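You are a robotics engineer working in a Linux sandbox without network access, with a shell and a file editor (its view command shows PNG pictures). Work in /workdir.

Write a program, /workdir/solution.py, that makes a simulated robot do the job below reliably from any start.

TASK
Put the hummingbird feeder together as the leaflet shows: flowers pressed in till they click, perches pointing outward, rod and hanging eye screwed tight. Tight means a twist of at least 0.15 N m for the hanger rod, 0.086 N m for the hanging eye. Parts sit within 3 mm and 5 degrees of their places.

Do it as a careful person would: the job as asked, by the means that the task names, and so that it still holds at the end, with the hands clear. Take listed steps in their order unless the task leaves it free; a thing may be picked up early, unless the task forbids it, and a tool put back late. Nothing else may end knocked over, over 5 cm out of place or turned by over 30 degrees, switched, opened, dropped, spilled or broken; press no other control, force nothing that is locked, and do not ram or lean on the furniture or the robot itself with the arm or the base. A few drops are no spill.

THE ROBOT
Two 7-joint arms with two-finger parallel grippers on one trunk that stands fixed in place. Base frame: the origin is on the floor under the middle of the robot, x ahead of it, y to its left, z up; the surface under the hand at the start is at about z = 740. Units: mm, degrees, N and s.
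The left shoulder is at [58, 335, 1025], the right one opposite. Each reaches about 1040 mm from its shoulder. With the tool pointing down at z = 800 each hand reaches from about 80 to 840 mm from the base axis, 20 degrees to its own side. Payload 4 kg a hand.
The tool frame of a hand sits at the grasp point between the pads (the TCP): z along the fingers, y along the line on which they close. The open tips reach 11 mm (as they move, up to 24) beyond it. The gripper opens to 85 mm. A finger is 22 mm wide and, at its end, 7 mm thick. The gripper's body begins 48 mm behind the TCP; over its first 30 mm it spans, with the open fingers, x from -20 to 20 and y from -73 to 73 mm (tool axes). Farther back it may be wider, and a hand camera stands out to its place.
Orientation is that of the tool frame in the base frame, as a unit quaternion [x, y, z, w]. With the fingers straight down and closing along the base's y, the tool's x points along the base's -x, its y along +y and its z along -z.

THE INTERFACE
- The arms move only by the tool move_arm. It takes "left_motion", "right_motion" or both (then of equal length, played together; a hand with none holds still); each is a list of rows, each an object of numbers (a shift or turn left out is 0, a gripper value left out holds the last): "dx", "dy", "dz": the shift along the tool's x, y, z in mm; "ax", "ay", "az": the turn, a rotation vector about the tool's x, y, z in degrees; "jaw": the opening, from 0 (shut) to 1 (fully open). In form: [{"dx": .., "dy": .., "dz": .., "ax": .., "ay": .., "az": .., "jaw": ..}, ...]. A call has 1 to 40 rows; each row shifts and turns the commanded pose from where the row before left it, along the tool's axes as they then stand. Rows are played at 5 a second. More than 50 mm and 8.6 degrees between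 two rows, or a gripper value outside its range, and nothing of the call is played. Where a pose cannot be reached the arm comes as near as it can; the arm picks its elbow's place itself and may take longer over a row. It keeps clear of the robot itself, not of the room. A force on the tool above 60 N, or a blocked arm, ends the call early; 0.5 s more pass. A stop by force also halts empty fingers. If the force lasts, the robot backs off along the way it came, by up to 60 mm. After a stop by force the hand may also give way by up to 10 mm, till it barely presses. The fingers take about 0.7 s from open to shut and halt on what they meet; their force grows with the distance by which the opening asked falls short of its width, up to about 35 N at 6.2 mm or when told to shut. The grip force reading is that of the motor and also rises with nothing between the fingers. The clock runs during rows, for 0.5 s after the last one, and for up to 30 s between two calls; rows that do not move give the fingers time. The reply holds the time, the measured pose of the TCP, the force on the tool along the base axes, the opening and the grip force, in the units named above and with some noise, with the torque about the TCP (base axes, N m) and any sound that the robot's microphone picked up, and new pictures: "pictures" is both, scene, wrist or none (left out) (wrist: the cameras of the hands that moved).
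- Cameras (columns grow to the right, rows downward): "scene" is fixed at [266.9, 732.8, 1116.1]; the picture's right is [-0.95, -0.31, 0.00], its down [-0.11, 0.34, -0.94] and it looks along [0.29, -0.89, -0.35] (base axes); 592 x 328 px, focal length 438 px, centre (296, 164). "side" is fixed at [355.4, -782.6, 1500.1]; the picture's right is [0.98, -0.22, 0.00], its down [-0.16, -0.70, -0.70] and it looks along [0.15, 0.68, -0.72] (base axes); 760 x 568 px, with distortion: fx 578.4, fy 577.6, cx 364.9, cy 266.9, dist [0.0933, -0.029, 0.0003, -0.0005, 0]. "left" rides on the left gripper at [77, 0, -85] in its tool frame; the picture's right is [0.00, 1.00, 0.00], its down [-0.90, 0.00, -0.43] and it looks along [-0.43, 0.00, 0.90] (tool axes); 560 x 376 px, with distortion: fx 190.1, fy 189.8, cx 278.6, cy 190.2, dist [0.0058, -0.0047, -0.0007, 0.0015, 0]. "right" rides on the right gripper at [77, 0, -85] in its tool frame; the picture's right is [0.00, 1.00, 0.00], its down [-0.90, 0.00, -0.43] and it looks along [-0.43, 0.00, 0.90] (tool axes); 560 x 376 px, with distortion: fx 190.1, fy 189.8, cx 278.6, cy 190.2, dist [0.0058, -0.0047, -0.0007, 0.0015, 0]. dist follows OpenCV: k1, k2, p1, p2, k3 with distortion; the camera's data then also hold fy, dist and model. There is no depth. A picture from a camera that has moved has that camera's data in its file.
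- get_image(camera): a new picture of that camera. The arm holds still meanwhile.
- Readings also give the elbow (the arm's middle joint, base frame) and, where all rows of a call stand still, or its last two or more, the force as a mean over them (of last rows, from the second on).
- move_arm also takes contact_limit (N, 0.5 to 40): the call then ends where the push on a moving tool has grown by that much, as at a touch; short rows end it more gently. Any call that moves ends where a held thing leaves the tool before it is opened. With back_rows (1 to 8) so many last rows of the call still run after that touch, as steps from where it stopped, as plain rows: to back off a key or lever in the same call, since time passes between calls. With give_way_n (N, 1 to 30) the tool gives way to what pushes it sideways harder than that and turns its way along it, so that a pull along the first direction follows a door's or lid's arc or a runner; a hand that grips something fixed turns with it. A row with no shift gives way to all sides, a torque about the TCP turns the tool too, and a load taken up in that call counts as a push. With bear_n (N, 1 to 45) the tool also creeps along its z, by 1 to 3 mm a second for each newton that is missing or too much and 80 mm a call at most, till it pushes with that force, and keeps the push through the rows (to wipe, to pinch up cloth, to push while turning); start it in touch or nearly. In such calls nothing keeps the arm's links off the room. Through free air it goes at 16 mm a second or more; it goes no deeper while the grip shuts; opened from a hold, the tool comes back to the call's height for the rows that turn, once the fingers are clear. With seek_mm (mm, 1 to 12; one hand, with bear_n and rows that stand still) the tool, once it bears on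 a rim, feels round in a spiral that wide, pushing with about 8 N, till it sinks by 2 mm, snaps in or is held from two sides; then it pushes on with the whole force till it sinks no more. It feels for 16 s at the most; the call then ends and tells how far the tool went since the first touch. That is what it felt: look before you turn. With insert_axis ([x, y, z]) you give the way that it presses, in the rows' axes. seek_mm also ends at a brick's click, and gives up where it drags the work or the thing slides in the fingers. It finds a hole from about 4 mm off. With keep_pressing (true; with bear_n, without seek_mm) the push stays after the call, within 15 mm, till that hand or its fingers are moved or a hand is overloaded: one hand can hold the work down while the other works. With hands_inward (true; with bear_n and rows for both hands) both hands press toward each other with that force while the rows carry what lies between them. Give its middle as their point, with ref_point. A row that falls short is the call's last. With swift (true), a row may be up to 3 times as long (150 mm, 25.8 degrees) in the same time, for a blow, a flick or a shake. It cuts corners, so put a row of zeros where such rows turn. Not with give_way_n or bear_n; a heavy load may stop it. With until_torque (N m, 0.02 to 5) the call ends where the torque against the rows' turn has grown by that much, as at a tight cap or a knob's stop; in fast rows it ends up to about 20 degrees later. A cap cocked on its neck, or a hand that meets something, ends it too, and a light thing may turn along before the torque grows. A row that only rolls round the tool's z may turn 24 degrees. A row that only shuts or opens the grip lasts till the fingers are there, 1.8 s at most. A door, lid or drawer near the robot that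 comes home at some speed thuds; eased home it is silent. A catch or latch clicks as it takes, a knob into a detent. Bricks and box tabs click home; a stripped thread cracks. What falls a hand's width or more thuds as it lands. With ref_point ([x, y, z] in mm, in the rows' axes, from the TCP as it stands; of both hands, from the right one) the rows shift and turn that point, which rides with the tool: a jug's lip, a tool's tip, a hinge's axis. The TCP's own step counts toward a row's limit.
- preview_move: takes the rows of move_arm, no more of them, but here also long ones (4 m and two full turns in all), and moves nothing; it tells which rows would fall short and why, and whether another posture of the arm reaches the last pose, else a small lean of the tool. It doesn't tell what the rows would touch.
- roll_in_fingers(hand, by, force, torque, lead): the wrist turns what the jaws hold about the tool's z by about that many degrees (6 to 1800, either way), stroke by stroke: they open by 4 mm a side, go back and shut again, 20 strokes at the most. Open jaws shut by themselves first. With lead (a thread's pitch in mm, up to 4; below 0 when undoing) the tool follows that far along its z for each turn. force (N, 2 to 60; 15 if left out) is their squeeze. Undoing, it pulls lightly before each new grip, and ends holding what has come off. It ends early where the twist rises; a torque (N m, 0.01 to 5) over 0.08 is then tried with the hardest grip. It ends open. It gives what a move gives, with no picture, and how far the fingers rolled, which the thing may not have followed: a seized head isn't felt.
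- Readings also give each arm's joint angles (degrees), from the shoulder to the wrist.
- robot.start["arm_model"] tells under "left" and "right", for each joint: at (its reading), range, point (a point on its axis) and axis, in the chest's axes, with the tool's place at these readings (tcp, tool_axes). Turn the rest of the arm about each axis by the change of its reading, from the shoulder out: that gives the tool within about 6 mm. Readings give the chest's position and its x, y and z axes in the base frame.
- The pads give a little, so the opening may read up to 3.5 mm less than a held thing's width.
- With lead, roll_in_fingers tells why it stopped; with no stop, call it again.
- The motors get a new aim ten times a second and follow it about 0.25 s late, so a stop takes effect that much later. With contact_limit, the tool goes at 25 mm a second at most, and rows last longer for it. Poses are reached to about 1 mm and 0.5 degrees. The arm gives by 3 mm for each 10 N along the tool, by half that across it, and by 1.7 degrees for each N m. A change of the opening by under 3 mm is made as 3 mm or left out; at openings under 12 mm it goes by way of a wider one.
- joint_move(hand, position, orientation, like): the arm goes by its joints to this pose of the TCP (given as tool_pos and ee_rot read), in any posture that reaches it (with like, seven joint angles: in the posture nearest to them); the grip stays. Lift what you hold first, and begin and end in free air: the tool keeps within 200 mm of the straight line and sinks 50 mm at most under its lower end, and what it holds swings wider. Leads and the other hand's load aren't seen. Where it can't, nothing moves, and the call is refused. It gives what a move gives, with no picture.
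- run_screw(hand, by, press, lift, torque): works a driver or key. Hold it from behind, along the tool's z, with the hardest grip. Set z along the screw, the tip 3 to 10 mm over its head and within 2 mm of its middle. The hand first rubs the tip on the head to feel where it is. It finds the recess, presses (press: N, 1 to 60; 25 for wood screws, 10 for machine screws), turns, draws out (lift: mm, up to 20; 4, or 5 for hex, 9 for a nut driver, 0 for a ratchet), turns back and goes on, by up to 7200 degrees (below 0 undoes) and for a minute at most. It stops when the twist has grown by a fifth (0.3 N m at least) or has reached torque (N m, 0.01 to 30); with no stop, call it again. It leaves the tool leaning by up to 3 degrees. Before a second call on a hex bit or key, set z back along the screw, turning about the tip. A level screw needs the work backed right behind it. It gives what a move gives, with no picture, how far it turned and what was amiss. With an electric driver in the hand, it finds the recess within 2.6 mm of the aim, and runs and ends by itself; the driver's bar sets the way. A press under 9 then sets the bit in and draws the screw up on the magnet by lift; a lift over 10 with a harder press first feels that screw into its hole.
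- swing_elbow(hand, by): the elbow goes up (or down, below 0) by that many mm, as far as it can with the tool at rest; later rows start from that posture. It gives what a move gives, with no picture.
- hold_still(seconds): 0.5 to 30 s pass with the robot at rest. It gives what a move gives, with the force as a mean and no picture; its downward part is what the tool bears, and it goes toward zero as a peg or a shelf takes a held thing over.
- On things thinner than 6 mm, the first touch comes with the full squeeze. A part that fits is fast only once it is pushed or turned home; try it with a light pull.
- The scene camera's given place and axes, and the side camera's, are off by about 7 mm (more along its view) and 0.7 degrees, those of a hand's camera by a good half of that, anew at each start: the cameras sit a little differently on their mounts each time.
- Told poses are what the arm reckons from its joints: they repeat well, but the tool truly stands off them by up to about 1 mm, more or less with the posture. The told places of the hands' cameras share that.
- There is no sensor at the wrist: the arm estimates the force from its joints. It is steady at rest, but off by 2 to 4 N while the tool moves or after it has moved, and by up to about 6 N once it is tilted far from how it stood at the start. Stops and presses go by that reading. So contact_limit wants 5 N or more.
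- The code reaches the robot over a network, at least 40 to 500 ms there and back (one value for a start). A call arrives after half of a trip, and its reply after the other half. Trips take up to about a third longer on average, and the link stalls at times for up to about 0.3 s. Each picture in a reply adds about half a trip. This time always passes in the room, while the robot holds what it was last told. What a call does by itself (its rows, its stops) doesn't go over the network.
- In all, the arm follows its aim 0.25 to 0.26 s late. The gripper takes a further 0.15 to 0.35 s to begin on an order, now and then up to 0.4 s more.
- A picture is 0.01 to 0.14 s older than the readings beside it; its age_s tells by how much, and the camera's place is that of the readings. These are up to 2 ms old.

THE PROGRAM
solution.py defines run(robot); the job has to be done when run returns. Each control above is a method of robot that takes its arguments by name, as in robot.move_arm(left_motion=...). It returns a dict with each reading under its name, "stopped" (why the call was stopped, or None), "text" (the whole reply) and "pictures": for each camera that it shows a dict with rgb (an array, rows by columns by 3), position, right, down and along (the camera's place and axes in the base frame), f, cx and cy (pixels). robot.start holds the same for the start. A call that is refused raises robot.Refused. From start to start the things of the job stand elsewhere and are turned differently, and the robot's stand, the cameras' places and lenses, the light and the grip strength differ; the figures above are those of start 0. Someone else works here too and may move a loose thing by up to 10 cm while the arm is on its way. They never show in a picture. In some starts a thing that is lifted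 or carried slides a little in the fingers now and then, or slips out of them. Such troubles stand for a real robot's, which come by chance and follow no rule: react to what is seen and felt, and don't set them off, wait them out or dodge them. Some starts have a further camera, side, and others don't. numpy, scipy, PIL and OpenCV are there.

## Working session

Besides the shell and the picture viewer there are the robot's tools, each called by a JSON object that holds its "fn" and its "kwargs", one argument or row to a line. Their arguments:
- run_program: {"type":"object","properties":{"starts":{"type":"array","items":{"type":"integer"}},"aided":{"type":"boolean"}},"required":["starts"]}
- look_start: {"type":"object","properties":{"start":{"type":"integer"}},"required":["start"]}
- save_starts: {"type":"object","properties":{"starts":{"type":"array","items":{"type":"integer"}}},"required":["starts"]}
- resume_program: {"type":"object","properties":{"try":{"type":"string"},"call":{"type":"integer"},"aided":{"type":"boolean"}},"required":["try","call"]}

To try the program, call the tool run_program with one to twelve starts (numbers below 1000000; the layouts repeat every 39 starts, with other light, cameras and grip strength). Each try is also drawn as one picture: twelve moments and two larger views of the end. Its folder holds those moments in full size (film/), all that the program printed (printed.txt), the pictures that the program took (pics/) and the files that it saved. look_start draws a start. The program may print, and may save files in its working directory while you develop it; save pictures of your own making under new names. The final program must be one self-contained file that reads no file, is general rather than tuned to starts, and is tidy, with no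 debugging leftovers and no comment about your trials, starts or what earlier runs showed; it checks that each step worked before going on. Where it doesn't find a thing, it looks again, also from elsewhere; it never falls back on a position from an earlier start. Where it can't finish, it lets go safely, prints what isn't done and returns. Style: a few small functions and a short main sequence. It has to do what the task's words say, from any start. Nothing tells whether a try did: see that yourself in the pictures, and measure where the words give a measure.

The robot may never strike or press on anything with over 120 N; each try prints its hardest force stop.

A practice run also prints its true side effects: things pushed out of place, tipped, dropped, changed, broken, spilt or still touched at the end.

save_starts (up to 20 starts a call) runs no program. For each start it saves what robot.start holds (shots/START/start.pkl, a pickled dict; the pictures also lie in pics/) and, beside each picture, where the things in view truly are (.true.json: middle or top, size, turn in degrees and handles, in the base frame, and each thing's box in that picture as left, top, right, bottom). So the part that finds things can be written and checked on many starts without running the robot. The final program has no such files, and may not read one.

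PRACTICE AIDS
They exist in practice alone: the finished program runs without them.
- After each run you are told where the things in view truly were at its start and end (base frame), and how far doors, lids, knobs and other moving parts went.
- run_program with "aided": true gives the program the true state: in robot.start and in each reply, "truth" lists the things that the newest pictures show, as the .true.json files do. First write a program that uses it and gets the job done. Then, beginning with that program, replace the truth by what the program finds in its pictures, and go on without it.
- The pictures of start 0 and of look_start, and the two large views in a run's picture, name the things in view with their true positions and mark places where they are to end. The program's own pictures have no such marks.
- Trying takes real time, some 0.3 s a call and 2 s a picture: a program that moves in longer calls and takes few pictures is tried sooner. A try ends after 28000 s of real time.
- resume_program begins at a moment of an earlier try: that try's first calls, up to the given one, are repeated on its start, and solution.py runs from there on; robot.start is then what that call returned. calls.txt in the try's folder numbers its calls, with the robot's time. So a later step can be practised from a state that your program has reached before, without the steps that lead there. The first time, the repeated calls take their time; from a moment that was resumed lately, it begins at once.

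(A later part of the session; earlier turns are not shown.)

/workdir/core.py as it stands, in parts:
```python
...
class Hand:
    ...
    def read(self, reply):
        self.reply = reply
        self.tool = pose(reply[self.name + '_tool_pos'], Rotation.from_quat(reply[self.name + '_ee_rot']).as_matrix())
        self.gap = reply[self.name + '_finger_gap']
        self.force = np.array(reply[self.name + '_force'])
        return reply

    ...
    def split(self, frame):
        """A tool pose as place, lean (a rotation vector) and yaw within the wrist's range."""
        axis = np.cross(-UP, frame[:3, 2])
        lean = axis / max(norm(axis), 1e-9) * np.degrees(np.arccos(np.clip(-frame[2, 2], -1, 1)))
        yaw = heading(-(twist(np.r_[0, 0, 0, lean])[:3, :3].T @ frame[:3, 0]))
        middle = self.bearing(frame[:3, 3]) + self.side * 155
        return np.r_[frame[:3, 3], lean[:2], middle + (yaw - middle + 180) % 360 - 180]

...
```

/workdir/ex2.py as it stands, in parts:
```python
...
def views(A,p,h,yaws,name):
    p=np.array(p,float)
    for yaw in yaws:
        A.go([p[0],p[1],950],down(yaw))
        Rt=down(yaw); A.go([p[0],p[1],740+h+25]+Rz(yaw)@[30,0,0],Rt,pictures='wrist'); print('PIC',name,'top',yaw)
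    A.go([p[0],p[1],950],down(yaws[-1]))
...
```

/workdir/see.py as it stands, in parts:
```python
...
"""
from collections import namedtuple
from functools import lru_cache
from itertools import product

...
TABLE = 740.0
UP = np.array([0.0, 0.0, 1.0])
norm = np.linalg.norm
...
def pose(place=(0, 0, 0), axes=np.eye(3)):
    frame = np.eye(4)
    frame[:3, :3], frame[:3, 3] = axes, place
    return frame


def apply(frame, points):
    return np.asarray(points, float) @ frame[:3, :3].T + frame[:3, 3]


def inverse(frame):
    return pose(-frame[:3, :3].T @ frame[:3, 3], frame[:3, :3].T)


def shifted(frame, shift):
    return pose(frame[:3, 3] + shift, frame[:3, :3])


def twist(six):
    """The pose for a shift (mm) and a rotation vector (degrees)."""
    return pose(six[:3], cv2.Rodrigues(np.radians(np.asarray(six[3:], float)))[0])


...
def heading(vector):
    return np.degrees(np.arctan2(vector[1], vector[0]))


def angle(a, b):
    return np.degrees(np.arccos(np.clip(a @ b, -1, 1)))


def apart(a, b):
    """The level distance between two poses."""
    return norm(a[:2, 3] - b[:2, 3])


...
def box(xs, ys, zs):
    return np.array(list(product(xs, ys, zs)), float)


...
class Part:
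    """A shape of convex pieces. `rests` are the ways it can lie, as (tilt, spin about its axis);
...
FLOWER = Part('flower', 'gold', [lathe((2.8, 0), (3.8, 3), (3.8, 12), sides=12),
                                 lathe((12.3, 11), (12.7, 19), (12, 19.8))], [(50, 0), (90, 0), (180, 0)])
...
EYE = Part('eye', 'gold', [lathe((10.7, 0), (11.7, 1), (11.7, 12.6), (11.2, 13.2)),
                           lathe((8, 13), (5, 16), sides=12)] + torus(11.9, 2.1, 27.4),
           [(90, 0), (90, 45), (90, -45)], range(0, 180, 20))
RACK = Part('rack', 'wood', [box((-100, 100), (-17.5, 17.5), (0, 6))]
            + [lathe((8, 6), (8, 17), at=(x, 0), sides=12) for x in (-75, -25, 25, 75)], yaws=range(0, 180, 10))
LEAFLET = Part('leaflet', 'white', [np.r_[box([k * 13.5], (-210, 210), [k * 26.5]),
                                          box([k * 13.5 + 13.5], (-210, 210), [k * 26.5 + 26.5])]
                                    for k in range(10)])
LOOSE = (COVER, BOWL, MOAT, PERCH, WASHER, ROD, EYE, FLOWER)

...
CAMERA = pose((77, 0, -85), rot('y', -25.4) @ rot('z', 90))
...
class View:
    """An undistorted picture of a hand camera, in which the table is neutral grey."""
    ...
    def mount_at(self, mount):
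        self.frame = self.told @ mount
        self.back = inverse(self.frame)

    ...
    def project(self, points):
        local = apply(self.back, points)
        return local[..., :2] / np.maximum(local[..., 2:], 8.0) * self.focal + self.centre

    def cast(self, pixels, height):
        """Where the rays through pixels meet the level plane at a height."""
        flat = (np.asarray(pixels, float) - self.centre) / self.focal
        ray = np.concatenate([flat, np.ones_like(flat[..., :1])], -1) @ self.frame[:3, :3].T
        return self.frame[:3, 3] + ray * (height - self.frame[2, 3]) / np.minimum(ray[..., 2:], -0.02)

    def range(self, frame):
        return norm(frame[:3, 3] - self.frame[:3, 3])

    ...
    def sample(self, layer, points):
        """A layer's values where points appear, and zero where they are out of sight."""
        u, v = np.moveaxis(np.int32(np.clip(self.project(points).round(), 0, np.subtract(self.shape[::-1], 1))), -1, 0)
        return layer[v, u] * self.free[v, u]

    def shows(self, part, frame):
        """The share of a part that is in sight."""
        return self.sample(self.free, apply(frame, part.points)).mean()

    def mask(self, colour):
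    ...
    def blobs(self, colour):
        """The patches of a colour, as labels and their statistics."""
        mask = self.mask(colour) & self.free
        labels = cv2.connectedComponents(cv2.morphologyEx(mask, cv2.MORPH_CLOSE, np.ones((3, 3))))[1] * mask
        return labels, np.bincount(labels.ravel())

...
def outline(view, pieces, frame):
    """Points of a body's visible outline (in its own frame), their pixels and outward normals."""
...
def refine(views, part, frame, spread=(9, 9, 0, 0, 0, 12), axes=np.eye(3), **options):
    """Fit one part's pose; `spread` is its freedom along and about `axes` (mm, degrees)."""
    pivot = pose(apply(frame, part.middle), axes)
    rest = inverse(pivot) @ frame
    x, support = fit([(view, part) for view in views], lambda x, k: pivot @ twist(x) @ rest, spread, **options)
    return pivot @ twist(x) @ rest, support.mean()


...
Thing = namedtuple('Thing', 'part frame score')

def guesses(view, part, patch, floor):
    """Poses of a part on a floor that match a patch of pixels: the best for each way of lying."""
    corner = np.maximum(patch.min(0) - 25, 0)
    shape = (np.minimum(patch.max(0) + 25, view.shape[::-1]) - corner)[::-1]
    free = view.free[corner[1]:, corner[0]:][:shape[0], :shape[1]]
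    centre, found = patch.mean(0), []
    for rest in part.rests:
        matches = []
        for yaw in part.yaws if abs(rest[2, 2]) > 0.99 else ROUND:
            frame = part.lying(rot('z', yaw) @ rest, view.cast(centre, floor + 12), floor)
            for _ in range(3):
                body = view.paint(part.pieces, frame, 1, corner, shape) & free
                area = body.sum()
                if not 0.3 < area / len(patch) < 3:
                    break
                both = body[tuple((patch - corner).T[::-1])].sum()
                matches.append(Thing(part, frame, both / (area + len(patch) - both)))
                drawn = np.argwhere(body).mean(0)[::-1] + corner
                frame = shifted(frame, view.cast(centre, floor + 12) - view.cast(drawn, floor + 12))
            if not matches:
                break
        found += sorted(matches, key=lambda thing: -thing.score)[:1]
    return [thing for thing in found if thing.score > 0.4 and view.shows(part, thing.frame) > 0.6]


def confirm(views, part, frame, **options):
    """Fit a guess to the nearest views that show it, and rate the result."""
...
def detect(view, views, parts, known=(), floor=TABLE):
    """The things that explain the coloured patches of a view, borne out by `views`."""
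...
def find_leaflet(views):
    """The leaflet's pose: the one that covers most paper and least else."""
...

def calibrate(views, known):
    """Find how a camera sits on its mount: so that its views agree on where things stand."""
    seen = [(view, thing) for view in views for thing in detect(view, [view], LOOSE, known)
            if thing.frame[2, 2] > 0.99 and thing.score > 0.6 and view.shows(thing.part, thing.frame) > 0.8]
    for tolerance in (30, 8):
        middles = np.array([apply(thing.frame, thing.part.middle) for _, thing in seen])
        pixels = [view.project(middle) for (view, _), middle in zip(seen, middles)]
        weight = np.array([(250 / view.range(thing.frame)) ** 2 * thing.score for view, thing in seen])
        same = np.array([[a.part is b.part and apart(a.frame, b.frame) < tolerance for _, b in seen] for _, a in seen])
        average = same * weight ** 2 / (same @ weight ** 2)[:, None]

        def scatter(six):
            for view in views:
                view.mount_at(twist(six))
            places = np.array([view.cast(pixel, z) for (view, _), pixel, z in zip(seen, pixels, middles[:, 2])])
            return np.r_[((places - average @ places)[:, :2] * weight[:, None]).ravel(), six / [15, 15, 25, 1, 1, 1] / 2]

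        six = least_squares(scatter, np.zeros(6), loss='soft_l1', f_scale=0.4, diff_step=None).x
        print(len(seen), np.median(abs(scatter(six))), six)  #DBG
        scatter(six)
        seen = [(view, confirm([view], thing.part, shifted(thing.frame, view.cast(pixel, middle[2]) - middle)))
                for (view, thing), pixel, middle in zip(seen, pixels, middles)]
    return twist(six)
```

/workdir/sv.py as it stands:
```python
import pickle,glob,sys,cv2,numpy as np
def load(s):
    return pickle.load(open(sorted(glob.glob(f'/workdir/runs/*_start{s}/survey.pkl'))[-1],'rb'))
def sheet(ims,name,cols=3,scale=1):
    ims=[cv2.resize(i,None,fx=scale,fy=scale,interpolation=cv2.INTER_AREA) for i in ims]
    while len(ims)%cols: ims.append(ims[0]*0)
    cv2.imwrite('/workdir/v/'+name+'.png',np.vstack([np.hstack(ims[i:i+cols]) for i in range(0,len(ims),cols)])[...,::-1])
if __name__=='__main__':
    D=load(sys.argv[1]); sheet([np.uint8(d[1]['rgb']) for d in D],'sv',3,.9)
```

View /workdir/v/m.png

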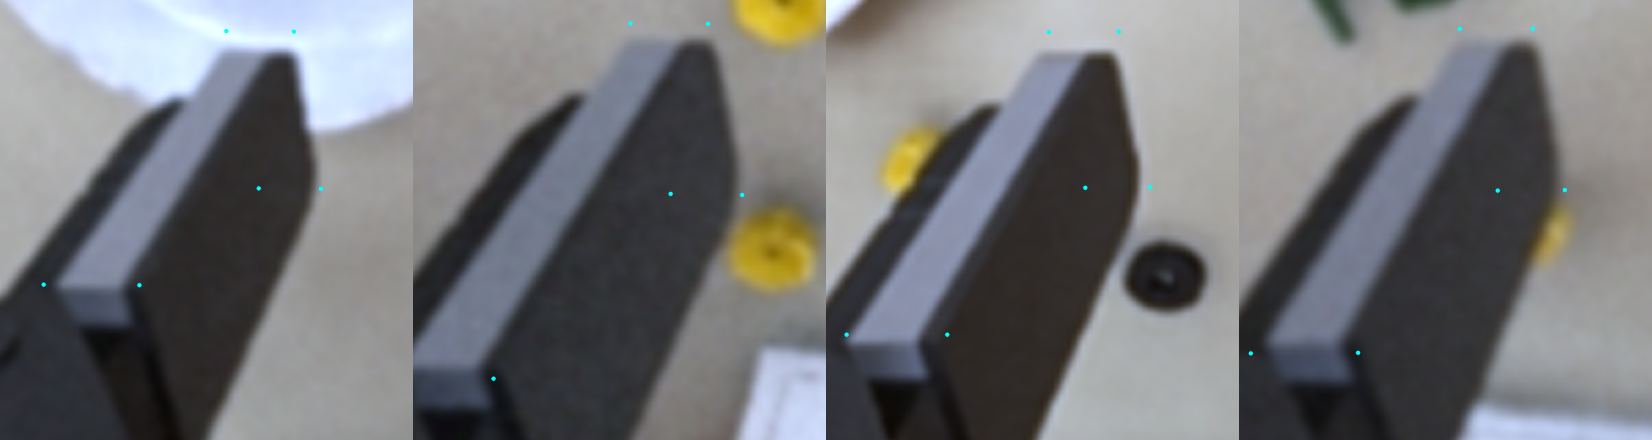

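```bash
cd /workdir && python - <<'E'
s=open('see.py').read()
i=s.index('def calibrate')
s=s[:i]+'''def pads_seen(view):
    """The pixel at which a view shows the middle between the open pads."""
    view, tool = copy(view), view.told @ inverse(CAMERA)
    view.free = np.pad(np.ones(np.subtract(view.shape, 2), bool), 1)
    return view.project(refine([view], PADS, tool, (5, 5, 5, 0, 0, 0), tool[:3, :3], spans=(5, 3, 2, 1.5))[0][:3, 3])


def calibrate(views, known):
    """Find how a camera sits on its mount: its views have to agree on where things stand,
    and to show the fingers where they are."""
    seen = [(view, thing) for view in views for thing in detect(view, [view], LOOSE, known)
            if upright(thing.frame) and thing.score > 0.6 and view.shows(thing.part, thing.frame) > 0.8]
    column = None
    for tolerance in (30, 8):
        middles = np.array([apply(thing.frame, thing.part.middle) for _, thing in seen])
        pixels = [view.project(middle) for (view, _), middle in zip(seen, middles)]
        weight = np.array([(250 / view.range(thing.frame)) ** 2 * thing.score for view, thing in seen])
        same = np.array([[a.part is b.part and apart(a.frame, b.frame) < tolerance for _, b in seen] for _, a in seen])
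        average = same * weight ** 2 / (same @ weight ** 2)[:, None]

        def misfit(six):
            for view in views:
                view.mount_at(twist(six))
            places = np.array([view.cast(pixel, z) for (view, _), pixel, z in zip(seen, pixels, middles[:, 2])])
            middle = views[0].project((views[0].told @ inverse(CAMERA))[:3, 3])[0]
            return np.r_[((places - average @ places)[:, :2] * weight[:, None]).ravel(),
                         six / [30, 30, 50, 2, 2, 2], [middle - (column or middle)] * 20]

        six = least_squares(misfit, np.zeros(6), loss='soft_l1', f_scale=0.4).x
        print(len(seen), np.median(abs(misfit(six)[:-26])), six, misfit(six)[-1])  #DBG
        misfit(six)
        column = np.median([pads_seen(view)[0] for view in views])
        seen = [(view, confirm([view], thing.part, shifted(thing.frame, view.cast(pixel, middle[2]) - middle)))
                for (view, thing), pixel, middle in zip(seen, pixels, middles)]
    return twist(six)


def gather(views, known, parts=LOOSE):
    """The things that the views show besides the known ones."""
    things = []
    for view in views:
        for thing in detect(view, views, parts, [*known, *things]):
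            things += [thing] * all(norm(middle_of(thing) - middle_of(other)) > 14 for other in [*known, *things])
    return things
'''
s=s.replace("from collections import namedtuple\n","from collections import namedtuple\nfrom copy import copy\n")
s=s.replace('''def apart(a, b):''','''def upright(frame):
    return frame[2, 2] > 0.99


def apart(a, b):''')
s=s.replace('''LOOSE = (''','''PADS = Part('pads', 'black', [box((-11, 9), (42.5 * side, 46 * side), (-2, 10)) for side in (1, -1)])
LOOSE = (''')
s=s.replace('''def guesses(''','''def middle_of(thing):
    return apply(thing.frame, thing.part.middle)


def guesses(''')
open('see.py','w').write(s)
E
cat > t8.py <<'E'
from see import *
from sv import *
import time,sys
np.set_printoptions(precision=2,suppress=True,linewidth=150)
NM={'nectar bowl':'bowl','feeder cover':'cover','feeder flower':'flower','green perch':'perch','sealing washer':'washer','hanger rod':'rod','ant moat':'moat','hanging eye':'eye'}
ims=[]
for s in map(int,sys.argv[1:]):
    D=load(s); t=time.time()
    V=[View(d[1],np.eye(4),d[2]) for d in D]
    K=[Thing(LEAFLET,find_leaflet(V),1)]
    for h in('left','right'): M=calibrate([v for v,d in zip(V,D) if d[0]==h],K)
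    K=[Thing(LEAFLET,find_leaflet(V),1)]; t1=time.time()
    T=gather(V,K,LOOSE+(RACK,))
    tr={(NM.get(t['name']),tuple(t['centre'])):t for d in D for t in d[3]}
    print(s,'time',round(t1-t,1),round(time.time()-t1,1),'leaf',apply(K[0].frame,(96,0,133)),[k[1] for k in tr if not k[0]])
    used=set()
    for th in T:
        c=[(norm(middle_of(th)-k[1]),k) for k in tr if k[0]==th.part.name]
        d,k=min(c) if c else(99,None); used.add(k if d<15 else None)
        if d>1.8 or th.score<.7: print('   ',th.part.name,middle_of(th),round(th.score,2),'tilt',round(angle(th.frame[:3,2],UP)),round(heading(th.frame[:,0])),k and (middle_of(th)-k[1],tr[k]['tilt']))
    print('  missing',[(k,tr[k]['tilt']) for k in tr if k not in used and k[0]])
    for th in T:
      if th.part is RACK:
        v=min((v for v in V if v.shows(RACK,th.frame)>.9),key=lambda v:v.range(th.frame))
        im=np.uint8(np.clip(v.rgb*170,0,255)); im=cv2.resize(im,None,fx=3,fy=3,interpolation=cv2.INTER_CUBIC)
        for p in outline(v,RACK.pieces,th.frame)[1]: cv2.circle(im,(int(p[0]*3+1.5),int(p[1]*3+1.5)),1,(0,255,255),-1)
        im=np.pad(im,((300,300),(300,300),(0,0)));p=np.int32(v.project(th.frame[:3,3])*3); ims.append(im[p[1]:p[1]+600,p[0]:p[0]+600])
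sheet(ims,'m',3,.8)
E
python t8.py 16 18 19 24 29 38
```

```text
33 0.08987517801020914 [-1.8   5.14 -0.19 -0.03 -0.21 -0.31] 0.0
33 0.0449643748916159 [-1.85  5.33 -0.33 -0.04 -0.21 -0.3 ] -0.005832562017644705
43 0.08454731880896757 [-2.49 -1.53 14.6  -0.07 -0.21 -0.65] 0.0
43 0.05752472961753595 [-2.64 -1.81 14.55 -0.09 -0.2  -0.62] -0.006552140593896638
16 time 11.6 2.3 leaf [892.4   10.39 873.  ] [(888.0, 9.0, 873.0)]
    moat [569.55 419.8  755.  ] 0.96 tilt 0 0 (array([0.55, 1.8 , 0.  ]), 0)
    perch [ 398.2  -100.87  748.  ] 0.79 tilt 0 60 (array([ -7.8 , -13.87,   0.  ]), 0)
    perch [ 573.93 -205.26  748.  ] 0.87 tilt 0 86 (array([ -1.07, -16.26,   0.  ]), 0)
    perch [ 819.48 -276.    748.  ] 0.75 tilt 0 -97 (array([ 2.48, 16.  ,  0.  ]), 0)
    flower [705.16 -93.64 749.9 ] 0.49 tilt 0 0 (array([-23.84, 102.36,  -0.1 ]), 0)
    rack [ 495.16 -265.43  748.5 ] 0.58 tilt 0 89 None
    perch [ 272.86 -247.6   748.  ] 0.81 tilt 0 68 (array([ -5.14, -14.6 ,   0.  ]), 0)
  missing [(('perch', (406.0, -87.0, 748.0)), 0), (('perch', (817.0, -292.0, 748.0)), 0), (('perch', (278.0, -233.0, 748.0)), 0), (('perch', (575.0, -189.0, 748.0)), 0), (('eye', (699.0, -104.0, 752.0)), 90)]
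27 0.024181100668879324 [ 3.52 -0.28  1.72 -0.44  0.06  0.02] 0.0
27 0.030410172942590408 [ 3.31 -0.54  1.74 -0.46  0.08  0.03] -0.001126622994263471
35 0.06319434720082867 [-0.56 -0.86 -2.66 -0.16 -0.02 -0.18] 0.0
35 0.07552059157544125 [-0.76 -0.59 -2.77 -0.14 -0.01 -0.18] -0.004232425615612101
18 time 11.4 3.2 leaf [964.8  -13.82 873.  ] []
    perch [ 658.84 -272.55  748.  ] 0.9 tilt 0 148 (array([14.84, -8.55,  0.  ]), 0)
    perch [ 633.96 -439.64  748.  ] 0.66 tilt 0 -16 (array([-15.04,   3.36,   0.  ]), 0)
    flower [ 556.91 -282.2   748.72] 0.65 tilt 50 -128 (array([ 5.91, -1.2 , -7.28]), 50)
    flower [ 568.13 -474.46  749.9 ] 0.78 tilt 0 -1 (array([ 1.13, -1.46, -0.1 ]), 0)
    rack [ 544.17 -346.48  748.5 ] 0.49 tilt 0 90 None
    perch [ 501.11 -479.12  748.  ] 0.72 tilt 0 -118 (array([ 8.11, 13.88,  0.  ]), 0)
    perch [ 620.96 -542.03  748.  ] 0.78 tilt 0 34 (array([-13.04, -10.03,   0.  ]), 0)
    flower [657.26 -80.68 748.72] 0.55 tilt 50 44 (array([106.26, 200.32,  -7.28]), 50)
  missing [(('perch', (493.0, -493.0, 748.0)), 0), (('perch', (644.0, -264.0, 748.0)), 0), (('perch', (634.0, -532.0, 748.0)), 0), (('perch', (649.0, -443.0, 748.0)), 0), (('eye', (672.0, -80.0, 752.0)), 90)]
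31 0.06600284821871126 [ 2.02 -0.41  5.1  -0.01 -0.75 -0.43] 0.0
31 0.06058893557998819 [ 1.49 -0.62  5.29 -0.03 -0.69 -0.42] -0.01015784557881716
44 0.08039823993520039 [ 1.21 -0.38 -5.   -0.11  0.2  -0.11] 0.0
44 0.10008307500117042 [ 0.18 -0.63 -4.83 -0.15  0.35 -0.07] -0.021629440578124104
19 time 10.9 3.3 leaf [918.75  64.73 873.  ] [(915.0, 65.0, 873.0)]
    perch [ 489.6  -169.95  748.  ] 0.7 tilt 0 88 (array([ -0.4 , -15.95,   0.  ]), 0)
    perch [517.25 -58.19 748.  ] 0.78 tilt 0 -168 (array([16.25,  2.81,  0.  ]), 0)
    perch [ 600.6  -533.87  748.  ] 0.77 tilt 0 139 (array([11.6 , -9.87,  0.  ]), 0)
    perch [ 714.63 -243.8   748.  ] 0.81 tilt 0 -22 (array([-15.37,   6.2 ,   0.  ]), 0)
    flower [ 814.   -351.02  748.72] 0.72 tilt 50 -168 (array([ 3.  , -4.02, -1.28]), 0)
    rod [843.95 320.67 804.25] 0.61 tilt 0 -3 (array([-1.05, -1.33,  0.25]), 0)
    rack [ 592.85 -278.53  748.5 ] 0.58 tilt 0 90 None
    bowl [ 718.74 -110.3   778.  ] 0.56 tilt 0 0 (array([-0.26, -0.3 ,  0.  ]), 0)
  missing [(('perch', (501.0, -61.0, 748.0)), 0), (('perch', (490.0, -154.0, 748.0)), 0), (('perch', (730.0, -250.0, 748.0)), 0), (('perch', (589.0, -524.0, 748.0)), 0)]
33 0.05419794904788363 [-0.07 -3.01  3.35  0.06 -0.07  0.19] 0.0
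33 0.0692998940304351 [ 0.   -2.93  3.24  0.1  -0.08  0.18] 9.683315437314377e-05
45 0.07715301566483324 [-3.44 -2.12  7.91  0.13  0.08  0.35] 0.0
45 0.06930876733412239 [-3.5  -2.3   7.92  0.1   0.08  0.37] -0.003646135517726634
24 time 9.7 2.0 leaf [ 921.3  -108.71  873.  ] [(917.0, -110.0, 873.0)]
    cover [366.84 186.54 754.  ] 0.96 tilt 0 50 (array([-1.16,  1.54,  0.  ]), 0)
    moat [532.48 250.54 755.  ] 0.96 tilt 0 3 (array([-0.52,  2.54,  0.  ]), 0)
    perch [ 572.86 -225.27  748.  ] 0.84 tilt 0 162 (array([14.86, -5.27,  0.  ]), 0)
    perch [ 570.47 -350.96  748.  ] 0.82 tilt 0 -46 (array([-11.53,  12.04,   0.  ]), 0)
    perch [ 629.57 -243.44  748.  ] 0.85 tilt 0 -66 (array([-6.43, 14.56,  0.  ]), 0)
    flower [ 458.45 -392.08  748.72] 0.56 tilt 50 112 (array([102.45, -23.08,  -1.28]), 0)
    rod [599.78 224.43 804.25] 0.86 tilt 0 -6 (array([-0.22,  2.43,  0.25]), 0)
    rack [ 496.47 -383.42  748.5 ] 0.61 tilt 0 90 None
    perch [ 581.53 -635.5   748.  ] 0.67 tilt 0 90 (array([ -0.47, -15.5 ,   0.  ]), 0)
  missing [(('perch', (636.0, -258.0, 748.0)), 0), (('perch', (558.0, -220.0, 748.0)), 0), (('perch', (582.0, -363.0, 748.0)), 0), (('perch', (582.0, -620.0, 748.0)), 0), (('eye', (450.0, -398.0, 748.0)), 108)]
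23 0.06359902900239034 [ 5.51  0.24  1.61 -0.21  0.21 -0.04] 0.0
23 0.06543638734488841 [ 4.73  0.21  1.44 -0.21  0.3   0.01] -0.004719797207656029
36 0.09245695929555281 [ 3.86 -2.2  13.04 -0.28  0.19 -0.15] 0.0
36 0.14753968139787002 [ 2.39 -2.93 12.82 -0.34  0.36  0.02] -0.020127840553641363
29 time 9.1 3.4 leaf [1010.1  -199.86  873.  ] [(1001.0, -197.0, 873.0)]
    perch [ 471.01 -167.19  748.  ] 0.78 tilt 0 174 (array([16.01, -1.19,  0.  ]), 0)
    perch [ 753.09 -370.21  748.  ] 0.81 tilt 0 101 (array([  3.09, -15.21,   0.  ]), 0)
    flower [ 738.45 -263.43  749.9 ] 0.81 tilt 0 -1 (array([ 1.45,  2.57, -0.1 ]), 0)
    flower [ 783.96 -433.08  752.7 ] 0.68 tilt 90 -95 (array([103.96,  35.92,   2.7 ]), 0)
    perch [ 522.95 -563.32  748.  ] 0.83 tilt 0 4 (array([-15.05,  -0.32,   0.  ]), 0)
    perch [ 707.61 -590.23  748.  ] 0.81 tilt 0 105 (array([  3.61, -14.23,   0.  ]), 0)
    rack [ 595.41 -379.09  748.5 ] 0.57 tilt 0 88 None
    washer [ 820.92 -676.1   752.9 ] 0.58 tilt 90 116 (array([ 313.92, -956.1 ,    8.9 ]), 0)
  missing [(('perch', (455.0, -166.0, 748.0)), 0), (('perch', (750.0, -355.0, 748.0)), 0), (('perch', (538.0, -563.0, 748.0)), 0), (('eye', (787.0, -447.0, 752.0)), 90)]
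38 0.07993964439810786 [ 1.36  1.93 -0.45  0.13  0.12 -0.22] 0.0
38 0.07102203592248627 [ 0.52  1.99 -0.54  0.12  0.22 -0.11] -0.021495238182126286
47 0.08166989142470091 [-0.51  0.78  1.28  0.22  0.41 -0.1 ] 0.0
47 0.09179764259211046 [-1.27  0.58  1.22  0.18  0.51 -0.06] -0.029414291826071803
38 time 11.0 2.2 leaf [ 906.58 -148.73  873.  ] [(905.0, -99.0, 873.0)]
    cover [477.2  109.21 754.  ] 0.97 tilt 0 48 (array([0.2 , 2.21, 0.  ]), 0)
    moat [633.54 236.96 755.  ] 0.97 tilt 0 1 (array([-0.46,  2.96,  0.  ]), 0)
    perch [ 382.03 -177.52  748.  ] 0.78 tilt 0 -88 (array([ 0.03, 15.48,  0.  ]), 0)
    perch [ 455.52 -139.98  748.  ] 0.82 tilt 0 49 (array([-10.48, -12.98,   0.  ]), 0)
    perch [ 582.43 -112.18  748.  ] 0.85 tilt 0 -23 (array([-14.57,   5.82,   0.  ]), 0)
    perch [ 604.6  -448.94  748.  ] 0.89 tilt 0 23 (array([-14.4 ,  -6.94,   0.  ]), 0)
    washer [458.05 245.26 744.  ] 0.87 tilt 0 1 (array([0.05, 2.26, 0.  ]), 0)
    flower [ 532.58 -458.17  748.72] 0.64 tilt 50 -108 (array([132.58,  -1.17,  -1.28]), 0)
    rod [727.07 274.71 804.25] 0.79 tilt 0 8 (array([-0.93,  2.71,  0.25]), 0)
    rack [ 495.01 -366.1   748.5 ] 0.59 tilt 0 88 None
    bowl [670.28  18.95 778.  ] 0.85 tilt 0 1 (array([0.28, 1.95, 0.  ]), 0)
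  missing [(('perch', (597.0, -118.0, 748.0)), 0), (('perch', (466.0, -127.0, 748.0)), 0), (('perch', (382.0, -193.0, 748.0)), 0), (('perch', (619.0, -442.0, 748.0)), 0), (('eye', (536.0, -470.0, 752.0)), 90)]
```

View /workdir/v/m.png

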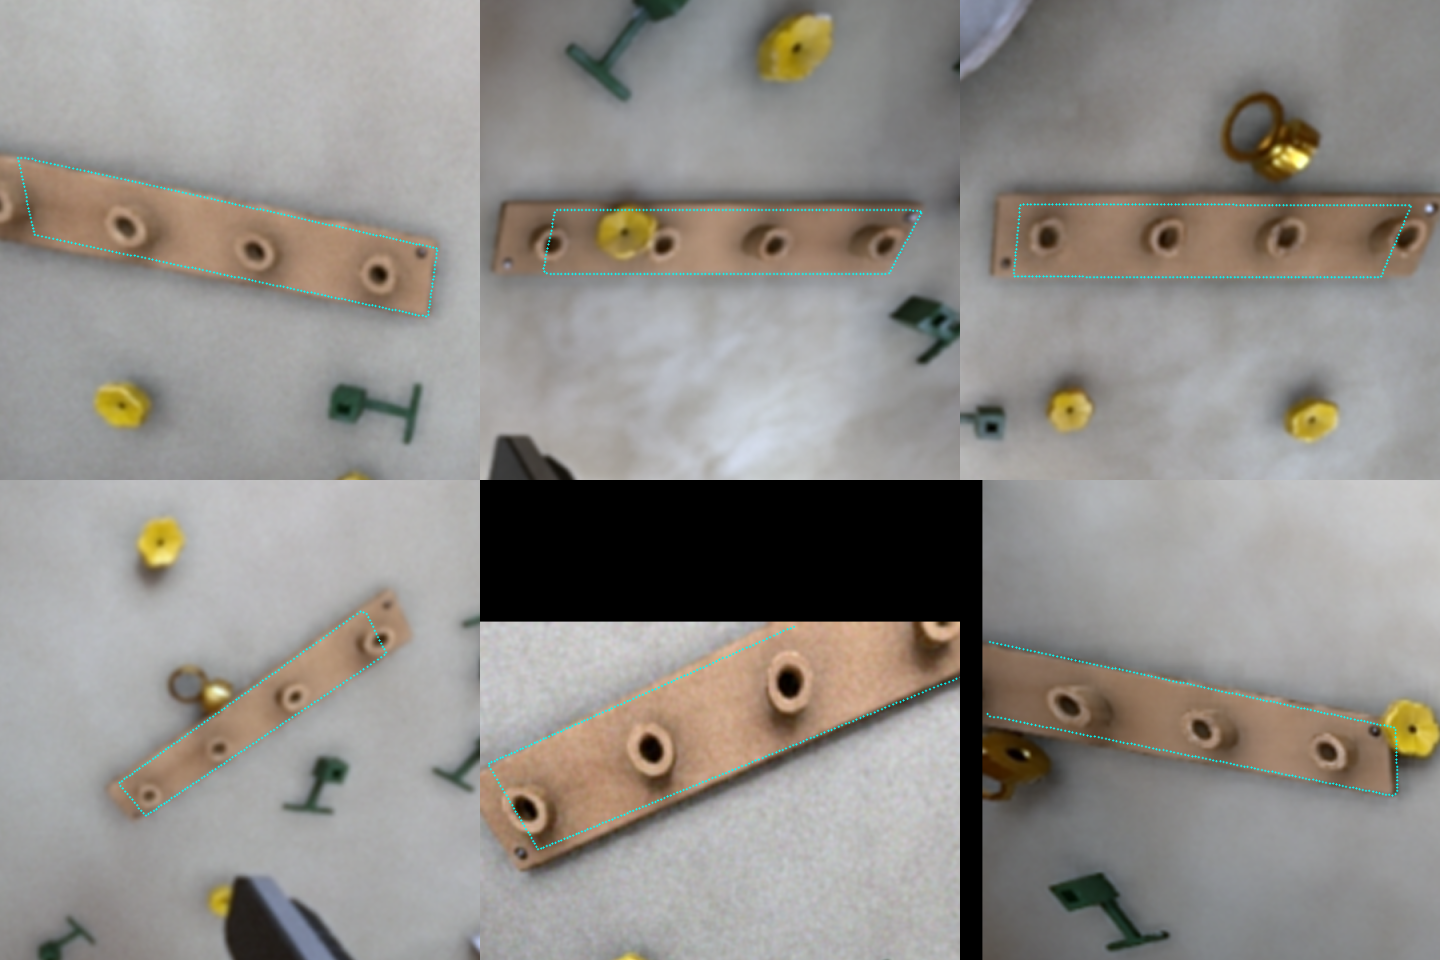

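```bash
cd /workdir && cat > t10.py <<'E'
from see import *
from sv import *
np.set_printoptions(precision=2,suppress=True,linewidth=150)
MM=pickle.load(open('v/mounts.pkl','rb')); ims=[]
for s,c in((16,(699,-104,752)),(18,(672,-80,752)),(24,(450,-398,748)),(29,(787,-447,752)),(38,(536,-470,752)),(19,(811,-347,750))):
    D=load(s); V=[View(d[1],MM[s,d[0]],d[2]) for d in D]
    for k,v in enumerate(V):
        if not v.sample(v.free,np.array([c]))[0]: continue
        lab,ar=v.blobs('gold'); p=np.int32(v.project(c))
        w=lab[max(p[1]-6,0):p[1]+7,max(p[0]-6,0):p[0]+7]; 
        if not w.any(): continue
        l=np.bincount(w[w>0]).argmax(); patch=np.argwhere(lab==l)[:,::-1]
        G=[g for part in(EYE,FLOWER) for g in guesses(v,part,patch,TABLE)]
        print(s,k,round(v.range(pose(c))),len(patch),[(g.part.name[0],round(angle(g.frame[:3,2],UP)),round(g.score,2),round(confirm(V,*g[:2]).score,2)) for g in sorted(G,key=lambda g:-g.score)[:5]])
        im=np.uint8(np.clip(v.rgb*170,0,255)); m=im.copy(); m[lab>0]=(255,0,255)
        ims.append(cv2.resize(np.vstack([np.pad(i,((25,25),(25,25),(0,0)))[p[1]:p[1]+50,p[0]:p[0]+50] for i in(im,m)]),None,fx=3,fy=3,interpolation=cv2.INTER_NEAREST))
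sheet(ims,'m2',10,1)
E
python t10.py | sed 's/np.float64//g'
```

```text
16 0 504 96 [('f', 50, (0.69), (0.51)), ('f', 90, (0.66), (0.48)), ('f', 180, (0.64), (0.46)), ('f', 0, (0.61), (0.48)), ('e', 90, (0.54), (0.5))]
16 1 503 75 [('f', 50, (0.82), (0.51)), ('f', 90, (0.79), (0.48)), ('f', 180, (0.74), (0.45)), ('f', 0, (0.73), (0.5)), ('e', 0, (0.6), (0.31))]
16 4 371 681 [('e', 90, (0.68), (0.8)), ('e', 90, (0.62), (0.55)), ('e', 90, (0.61), (0.49)), ('f', 90, (0.59), (0.27)), ('f', 50, (0.57), (0.27))]
16 9 433 15 []
16 10 347 254 [('e', 90, (0.77), (0.8)), ('e', 90, (0.67), (0.55)), ('e', 90, (0.62), (0.5)), ('f', 90, (0.53), (0.51)), ('f', 50, (0.5), (0.49))]
16 11 309 470 [('e', 90, (0.75), (0.8)), ('e', 90, (0.64), (0.5)), ('f', 50, (0.59), (0.47)), ('e', 90, (0.59), (0.55)), ('f', 90, (0.58), (0.41))]
16 13 314 425 [('e', 90, (0.83), (0.8)), ('e', 90, (0.72), (0.55)), ('e', 90, (0.6), (0.49)), ('f', 90, (0.58), (0.48)), ('f', 0, (0.52), (0.49))]
18 1 533 54 [('f', 50, (0.76), (0.55)), ('f', 90, (0.71), (0.45)), ('f', 180, (0.62), (0.46)), ('f', 0, (0.6), (0.47)), ('e', 0, (0.54), (0.42))]
18 8 327 772 [('e', 90, (0.68), (0.68)), ('f', 50, (0.6), (0.5)), ('e', 90, (0.59), (0.46)), ('f', 0, (0.56), (0.47)), ('f', 90, (0.56), (0.55))]
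18 10 348 194 [('f', 90, (0.74), (0.59)), ('f', 50, (0.72), (0.49)), ('f', 180, (0.68), (0.46)), ('e', 0, (0.67), (0.43)), ('f', 0, (0.66), (0.46))]
18 11 303 316 [('f', 90, (0.74), (0.56)), ('f', 50, (0.74), (0.53)), ('f', 180, (0.73), (0.47)), ('f', 0, (0.71), (0.46)), ('e', 0, (0.7), (0.45))]
18 12 268 698 [('e', 90, (0.63), (0.68)), ('e', 90, (0.59), (0.44)), ('f', 50, (0.59), (0.5)), ('e', 90, (0.56), (0.47)), ('f', 180, (0.54), (0.5))]
18 13 324 250 [('f', 50, (0.81), (0.49)), ('f', 180, (0.78), (0.51)), ('f', 90, (0.78), (0.57)), ('f', 0, (0.76), (0.46)), ('e', 0, (0.73), (0.43))]
24 0 628 190 [('f', 50, (0.68), (0.56)), ('f', 0, (0.65), (0.51)), ('f', 90, (0.65), (0.49)), ('f', 180, (0.63), (0.4)), ('e', 90, (0.63), (0.39))]
24 1 420 101 [('f', 50, (0.75), (0.53)), ('f', 90, (0.71), (0.43)), ('f', 180, (0.7), (0.4)), ('e', 0, (0.67), (0.26)), ('f', 0, (0.66), (0.5))]
24 5 347 157 [('f', 90, (0.59), (0.42)), ('f', 50, (0.57), (0.55)), ('f', 180, (0.52), (0.4)), ('f', 0, (0.52), (0.52)), ('e', 0, (0.48), (0.3))]
24 10 361 823 [('f', 50, (0.7), (0.55)), ('f', 90, (0.65), (0.53)), ('e', 90, (0.64), (0.41)), ('f', 0, (0.6), (0.5)), ('f', 180, (0.58), (0.4))]
24 11 436 164 [('f', 0, (0.7), (0.51)), ('f', 90, (0.69), (0.49)), ('f', 50, (0.69), (0.51)), ('f', 180, (0.68), (0.4)), ('e', 90, (0.66), (0.41))]
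24 12 402 356 [('f', 90, (0.73), (0.49)), ('e', 90, (0.72), (0.41)), ('f', 50, (0.72), (0.52)), ('f', 0, (0.71), (0.5)), ('f', 180, (0.68), (0.4))]
29 0 798 125 [('f', 90, (0.87), (0.68)), ('f', 50, (0.85), (0.65)), ('e', 90, (0.81), (0.32)), ('f', 0, (0.78), (0.52)), ('f', 180, (0.78), (0.62))]
29 1 574 80 [('f', 90, (0.87), (0.65)), ('f', 180, (0.87), (0.62)), ('f', 0, (0.84), (0.64)), ('f', 50, (0.82), (0.64)), ('e', 90, (0.63), (0.38))]
29 4 305 167 [('f', 50, (0.76), (0.6)), ('f', 90, (0.72), (0.65)), ('f', 180, (0.71), (0.62)), ('f', 0, (0.67), (0.64)), ('e', 0, (0.54), (0.4))]
29 10 525 207 [('f', 0, (0.77), (0.51)), ('f', 50, (0.76), (0.59)), ('f', 180, (0.75), (0.62)), ('f', 90, (0.74), (0.62)), ('e', 90, (0.6), (0.43))]
38 1 428 204 [('f', 50, (0.77), (0.62)), ('f', 180, (0.77), (0.46)), ('f', 90, (0.77), (0.53)), ('f', 0, (0.76), (0.57)), ('e', 0, (0.58), (0.41))]
38 4 276 898 [('e', 90, (0.72), (0.58)), ('e', 90, (0.7), (0.67)), ('e', 90, (0.47), (0.42)), ('e', 0, (0.45), (0.24)), ('f', 50, (0.44), (0.56))]
38 5 390 139 [('f', 90, (0.81), (0.58)), ('f', 50, (0.79), (0.41)), ('f', 0, (0.77), (0.56)), ('f', 180, (0.76), (0.46)), ('e', 0, (0.69), (0.4))]
38 10 430 433 [('f', 90, (0.72), (0.63)), ('f', 0, (0.7), (0.56)), ('f', 180, (0.7), (0.44)), ('f', 50, (0.69), (0.66)), ('e', 90, (0.66), (0.34))]
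38 12 435 598 [('e', 90, (0.76), (0.67)), ('e', 90, (0.62), (0.43)), ('f', 50, (0.61), (0.55)), ('e', 90, (0.6), (0.59)), ('f', 90, (0.58), (0.56))]
19 0 825 68 [('f', 90, (0.96), (0.72)), ('f', 0, (0.96), (0.89)), ('f', 50, (0.94), (0.82)), ('f', 180, (0.9), (0.69))]
19 1 592 82 [('f', 90, (0.99), (0.83)), ('f', 50, (0.98), (0.84)), ('f', 0, (0.95), (0.88)), ('f', 180, (0.95), (0.68)), ('e', 0, (0.65), (0.44))]
19 4 331 220 [('f', 50, (0.97), (0.84)), ('f', 0, (0.95), (0.89)), ('f', 90, (0.91), (0.81)), ('f', 180, (0.89), (0.68)), ('e', 0, (0.66), (0.46))]
19 5 597 142 [('f', 90, (0.95), (0.81)), ('f', 50, (0.91), (0.82)), ('f', 0, (0.91), (0.88)), ('e', 90, (0.88), (0.6)), ('f', 180, (0.87), (0.68))]
```

View /workdir/v/m2.png

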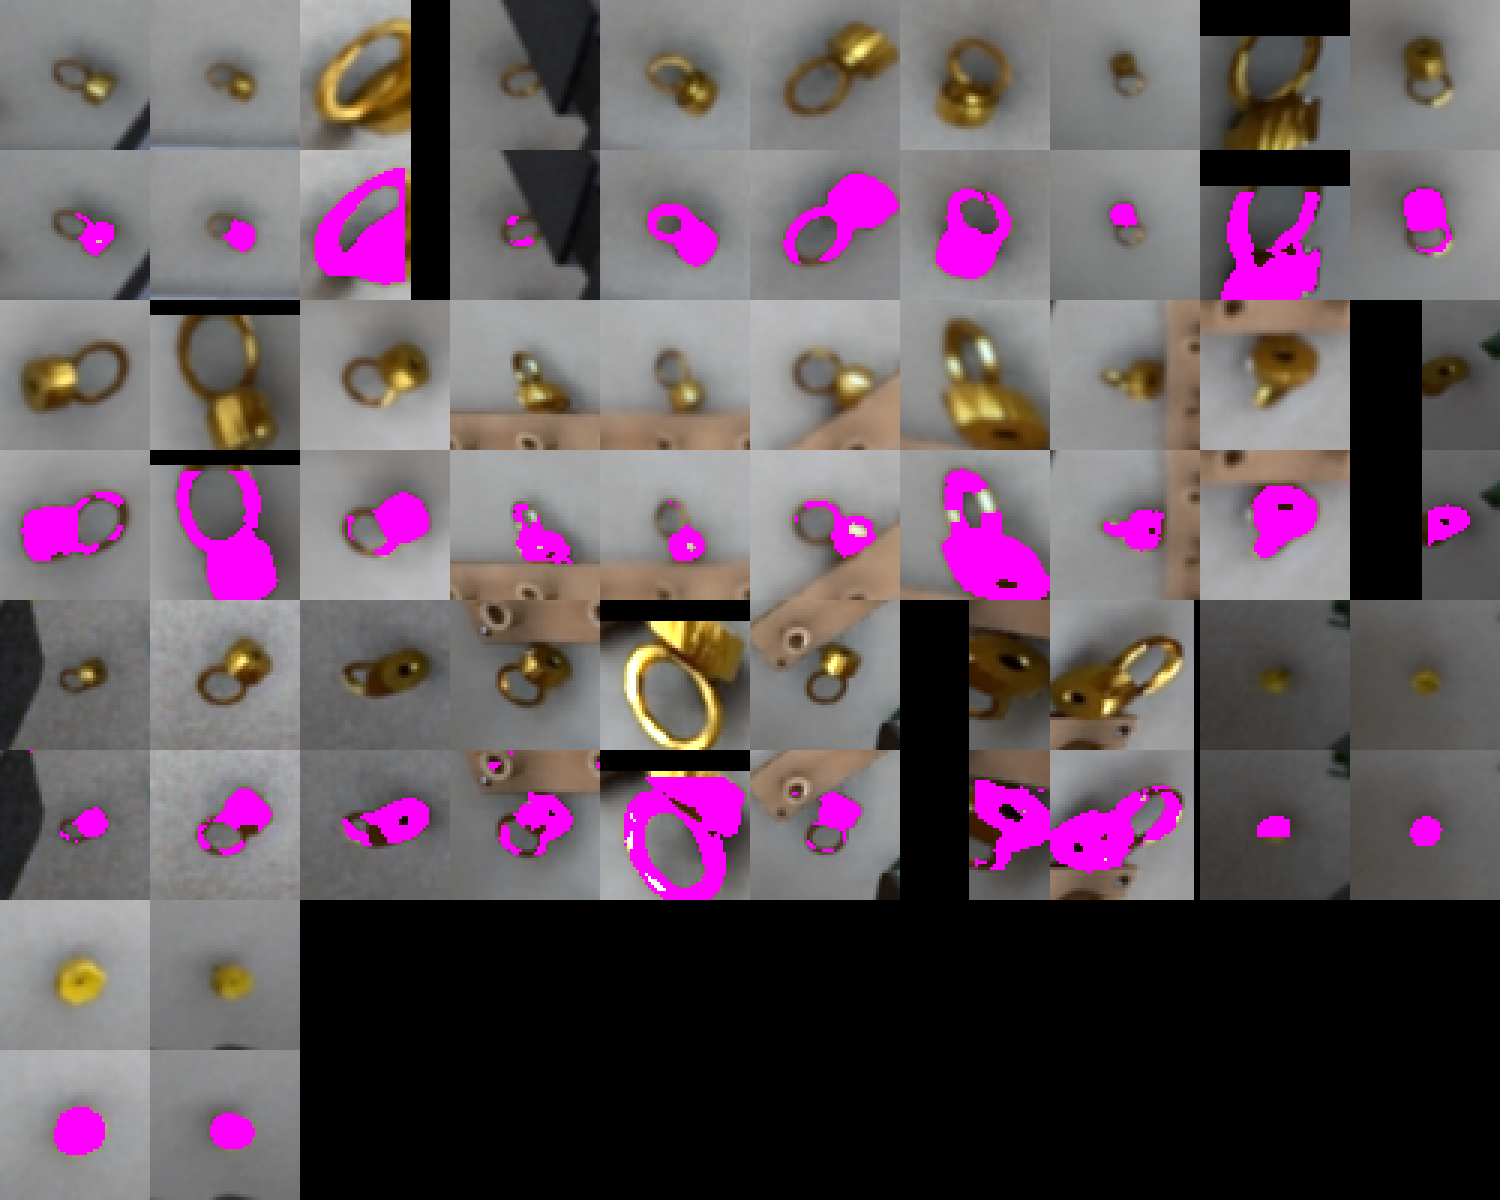

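```bash
cd /workdir && cat > t11.py <<'E'
from see import *
from sv import *
np.set_printoptions(precision=2,suppress=True,linewidth=150)
MM=pickle.load(open('v/mounts.pkl','rb')); ims=[]
for s in(16,18,19,24,29,38):
    D=load(s); V=[View(d[1],MM[s,d[0]],d[2]) for d in D]
    tr={(t['name'],tuple(t['centre'])) for d in D for t in d[3]}
    R={}
    for n,c in tr:
      if n.split()[1] not in('flower','eye','rod'): continue
      for k,v in enumerate(V):
        if not v.sample(v.free,np.array([c]))[0]: continue
        lab,ar=v.blobs('gold'); p=np.int32(v.project(c))
        w=lab[max(p[1]-4,0):p[1]+5,max(p[0]-4,0):p[0]+5]; 
        if not w.any(): continue
        l=np.bincount(w[w>0]).argmax(); px=v.rgb[lab==l]
        if not 30<len(px)<3000: continue
        m=px.mean(0); R.setdefault(n.split()[1]=='flower',[]).append(60*(m[1]-m[2])/(m[0]-m[2]))
    print(s,{k:np.percentile(v,(0,5,50,95,100)).round(1) for k,v in R.items()})
    if s==38:
        L=find_leaflet(V); print(apply(L,(96,0,133)))
        for v in V:
            if len(outline(v,LEAFLET.pieces,L)[1])>30:
                im=np.uint8(np.clip(v.rgb*130,0,255)); im[v.mask('white')>0]=255
                for p in outline(v,LEAFLET.pieces,L)[1]: im[int(p[1]+.5),int(p[0]+.5)]=(255,0,255)
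                ims.append(im)
sheet(ims,'m',3,.8)
E
python t11.py
```

```text
16 {True: array([46.8, 47.2, 48.6, 50.2, 50.3]), False: array([38.8, 38.8, 40.6, 44.1, 45.6])}
18 {False: array([39.2, 39.5, 41.3, 45.5, 46.3]), True: array([44. , 44.7, 47. , 49.4, 49.6])}
19 {False: array([37.1, 37.7, 41.1, 43.6, 43.6]), True: array([45.6, 46.3, 48.1, 49.2, 49.7])}
24 {True: array([45.6, 46.9, 49. , 51. , 51.2]), False: array([38.1, 38.8, 40.2, 42.5, 43.3])}
29 {True: array([46.2, 46.5, 48.4, 49.7, 50.1]), False: array([40. , 40.3, 41.5, 42.5, 42.8])}
38 {True: array([45.6, 46.1, 47.6, 48.6, 49. ]), False: array([37.1, 37.9, 40.1, 43. , 43.7])}
[911.2  -98.28 873.  ]
```

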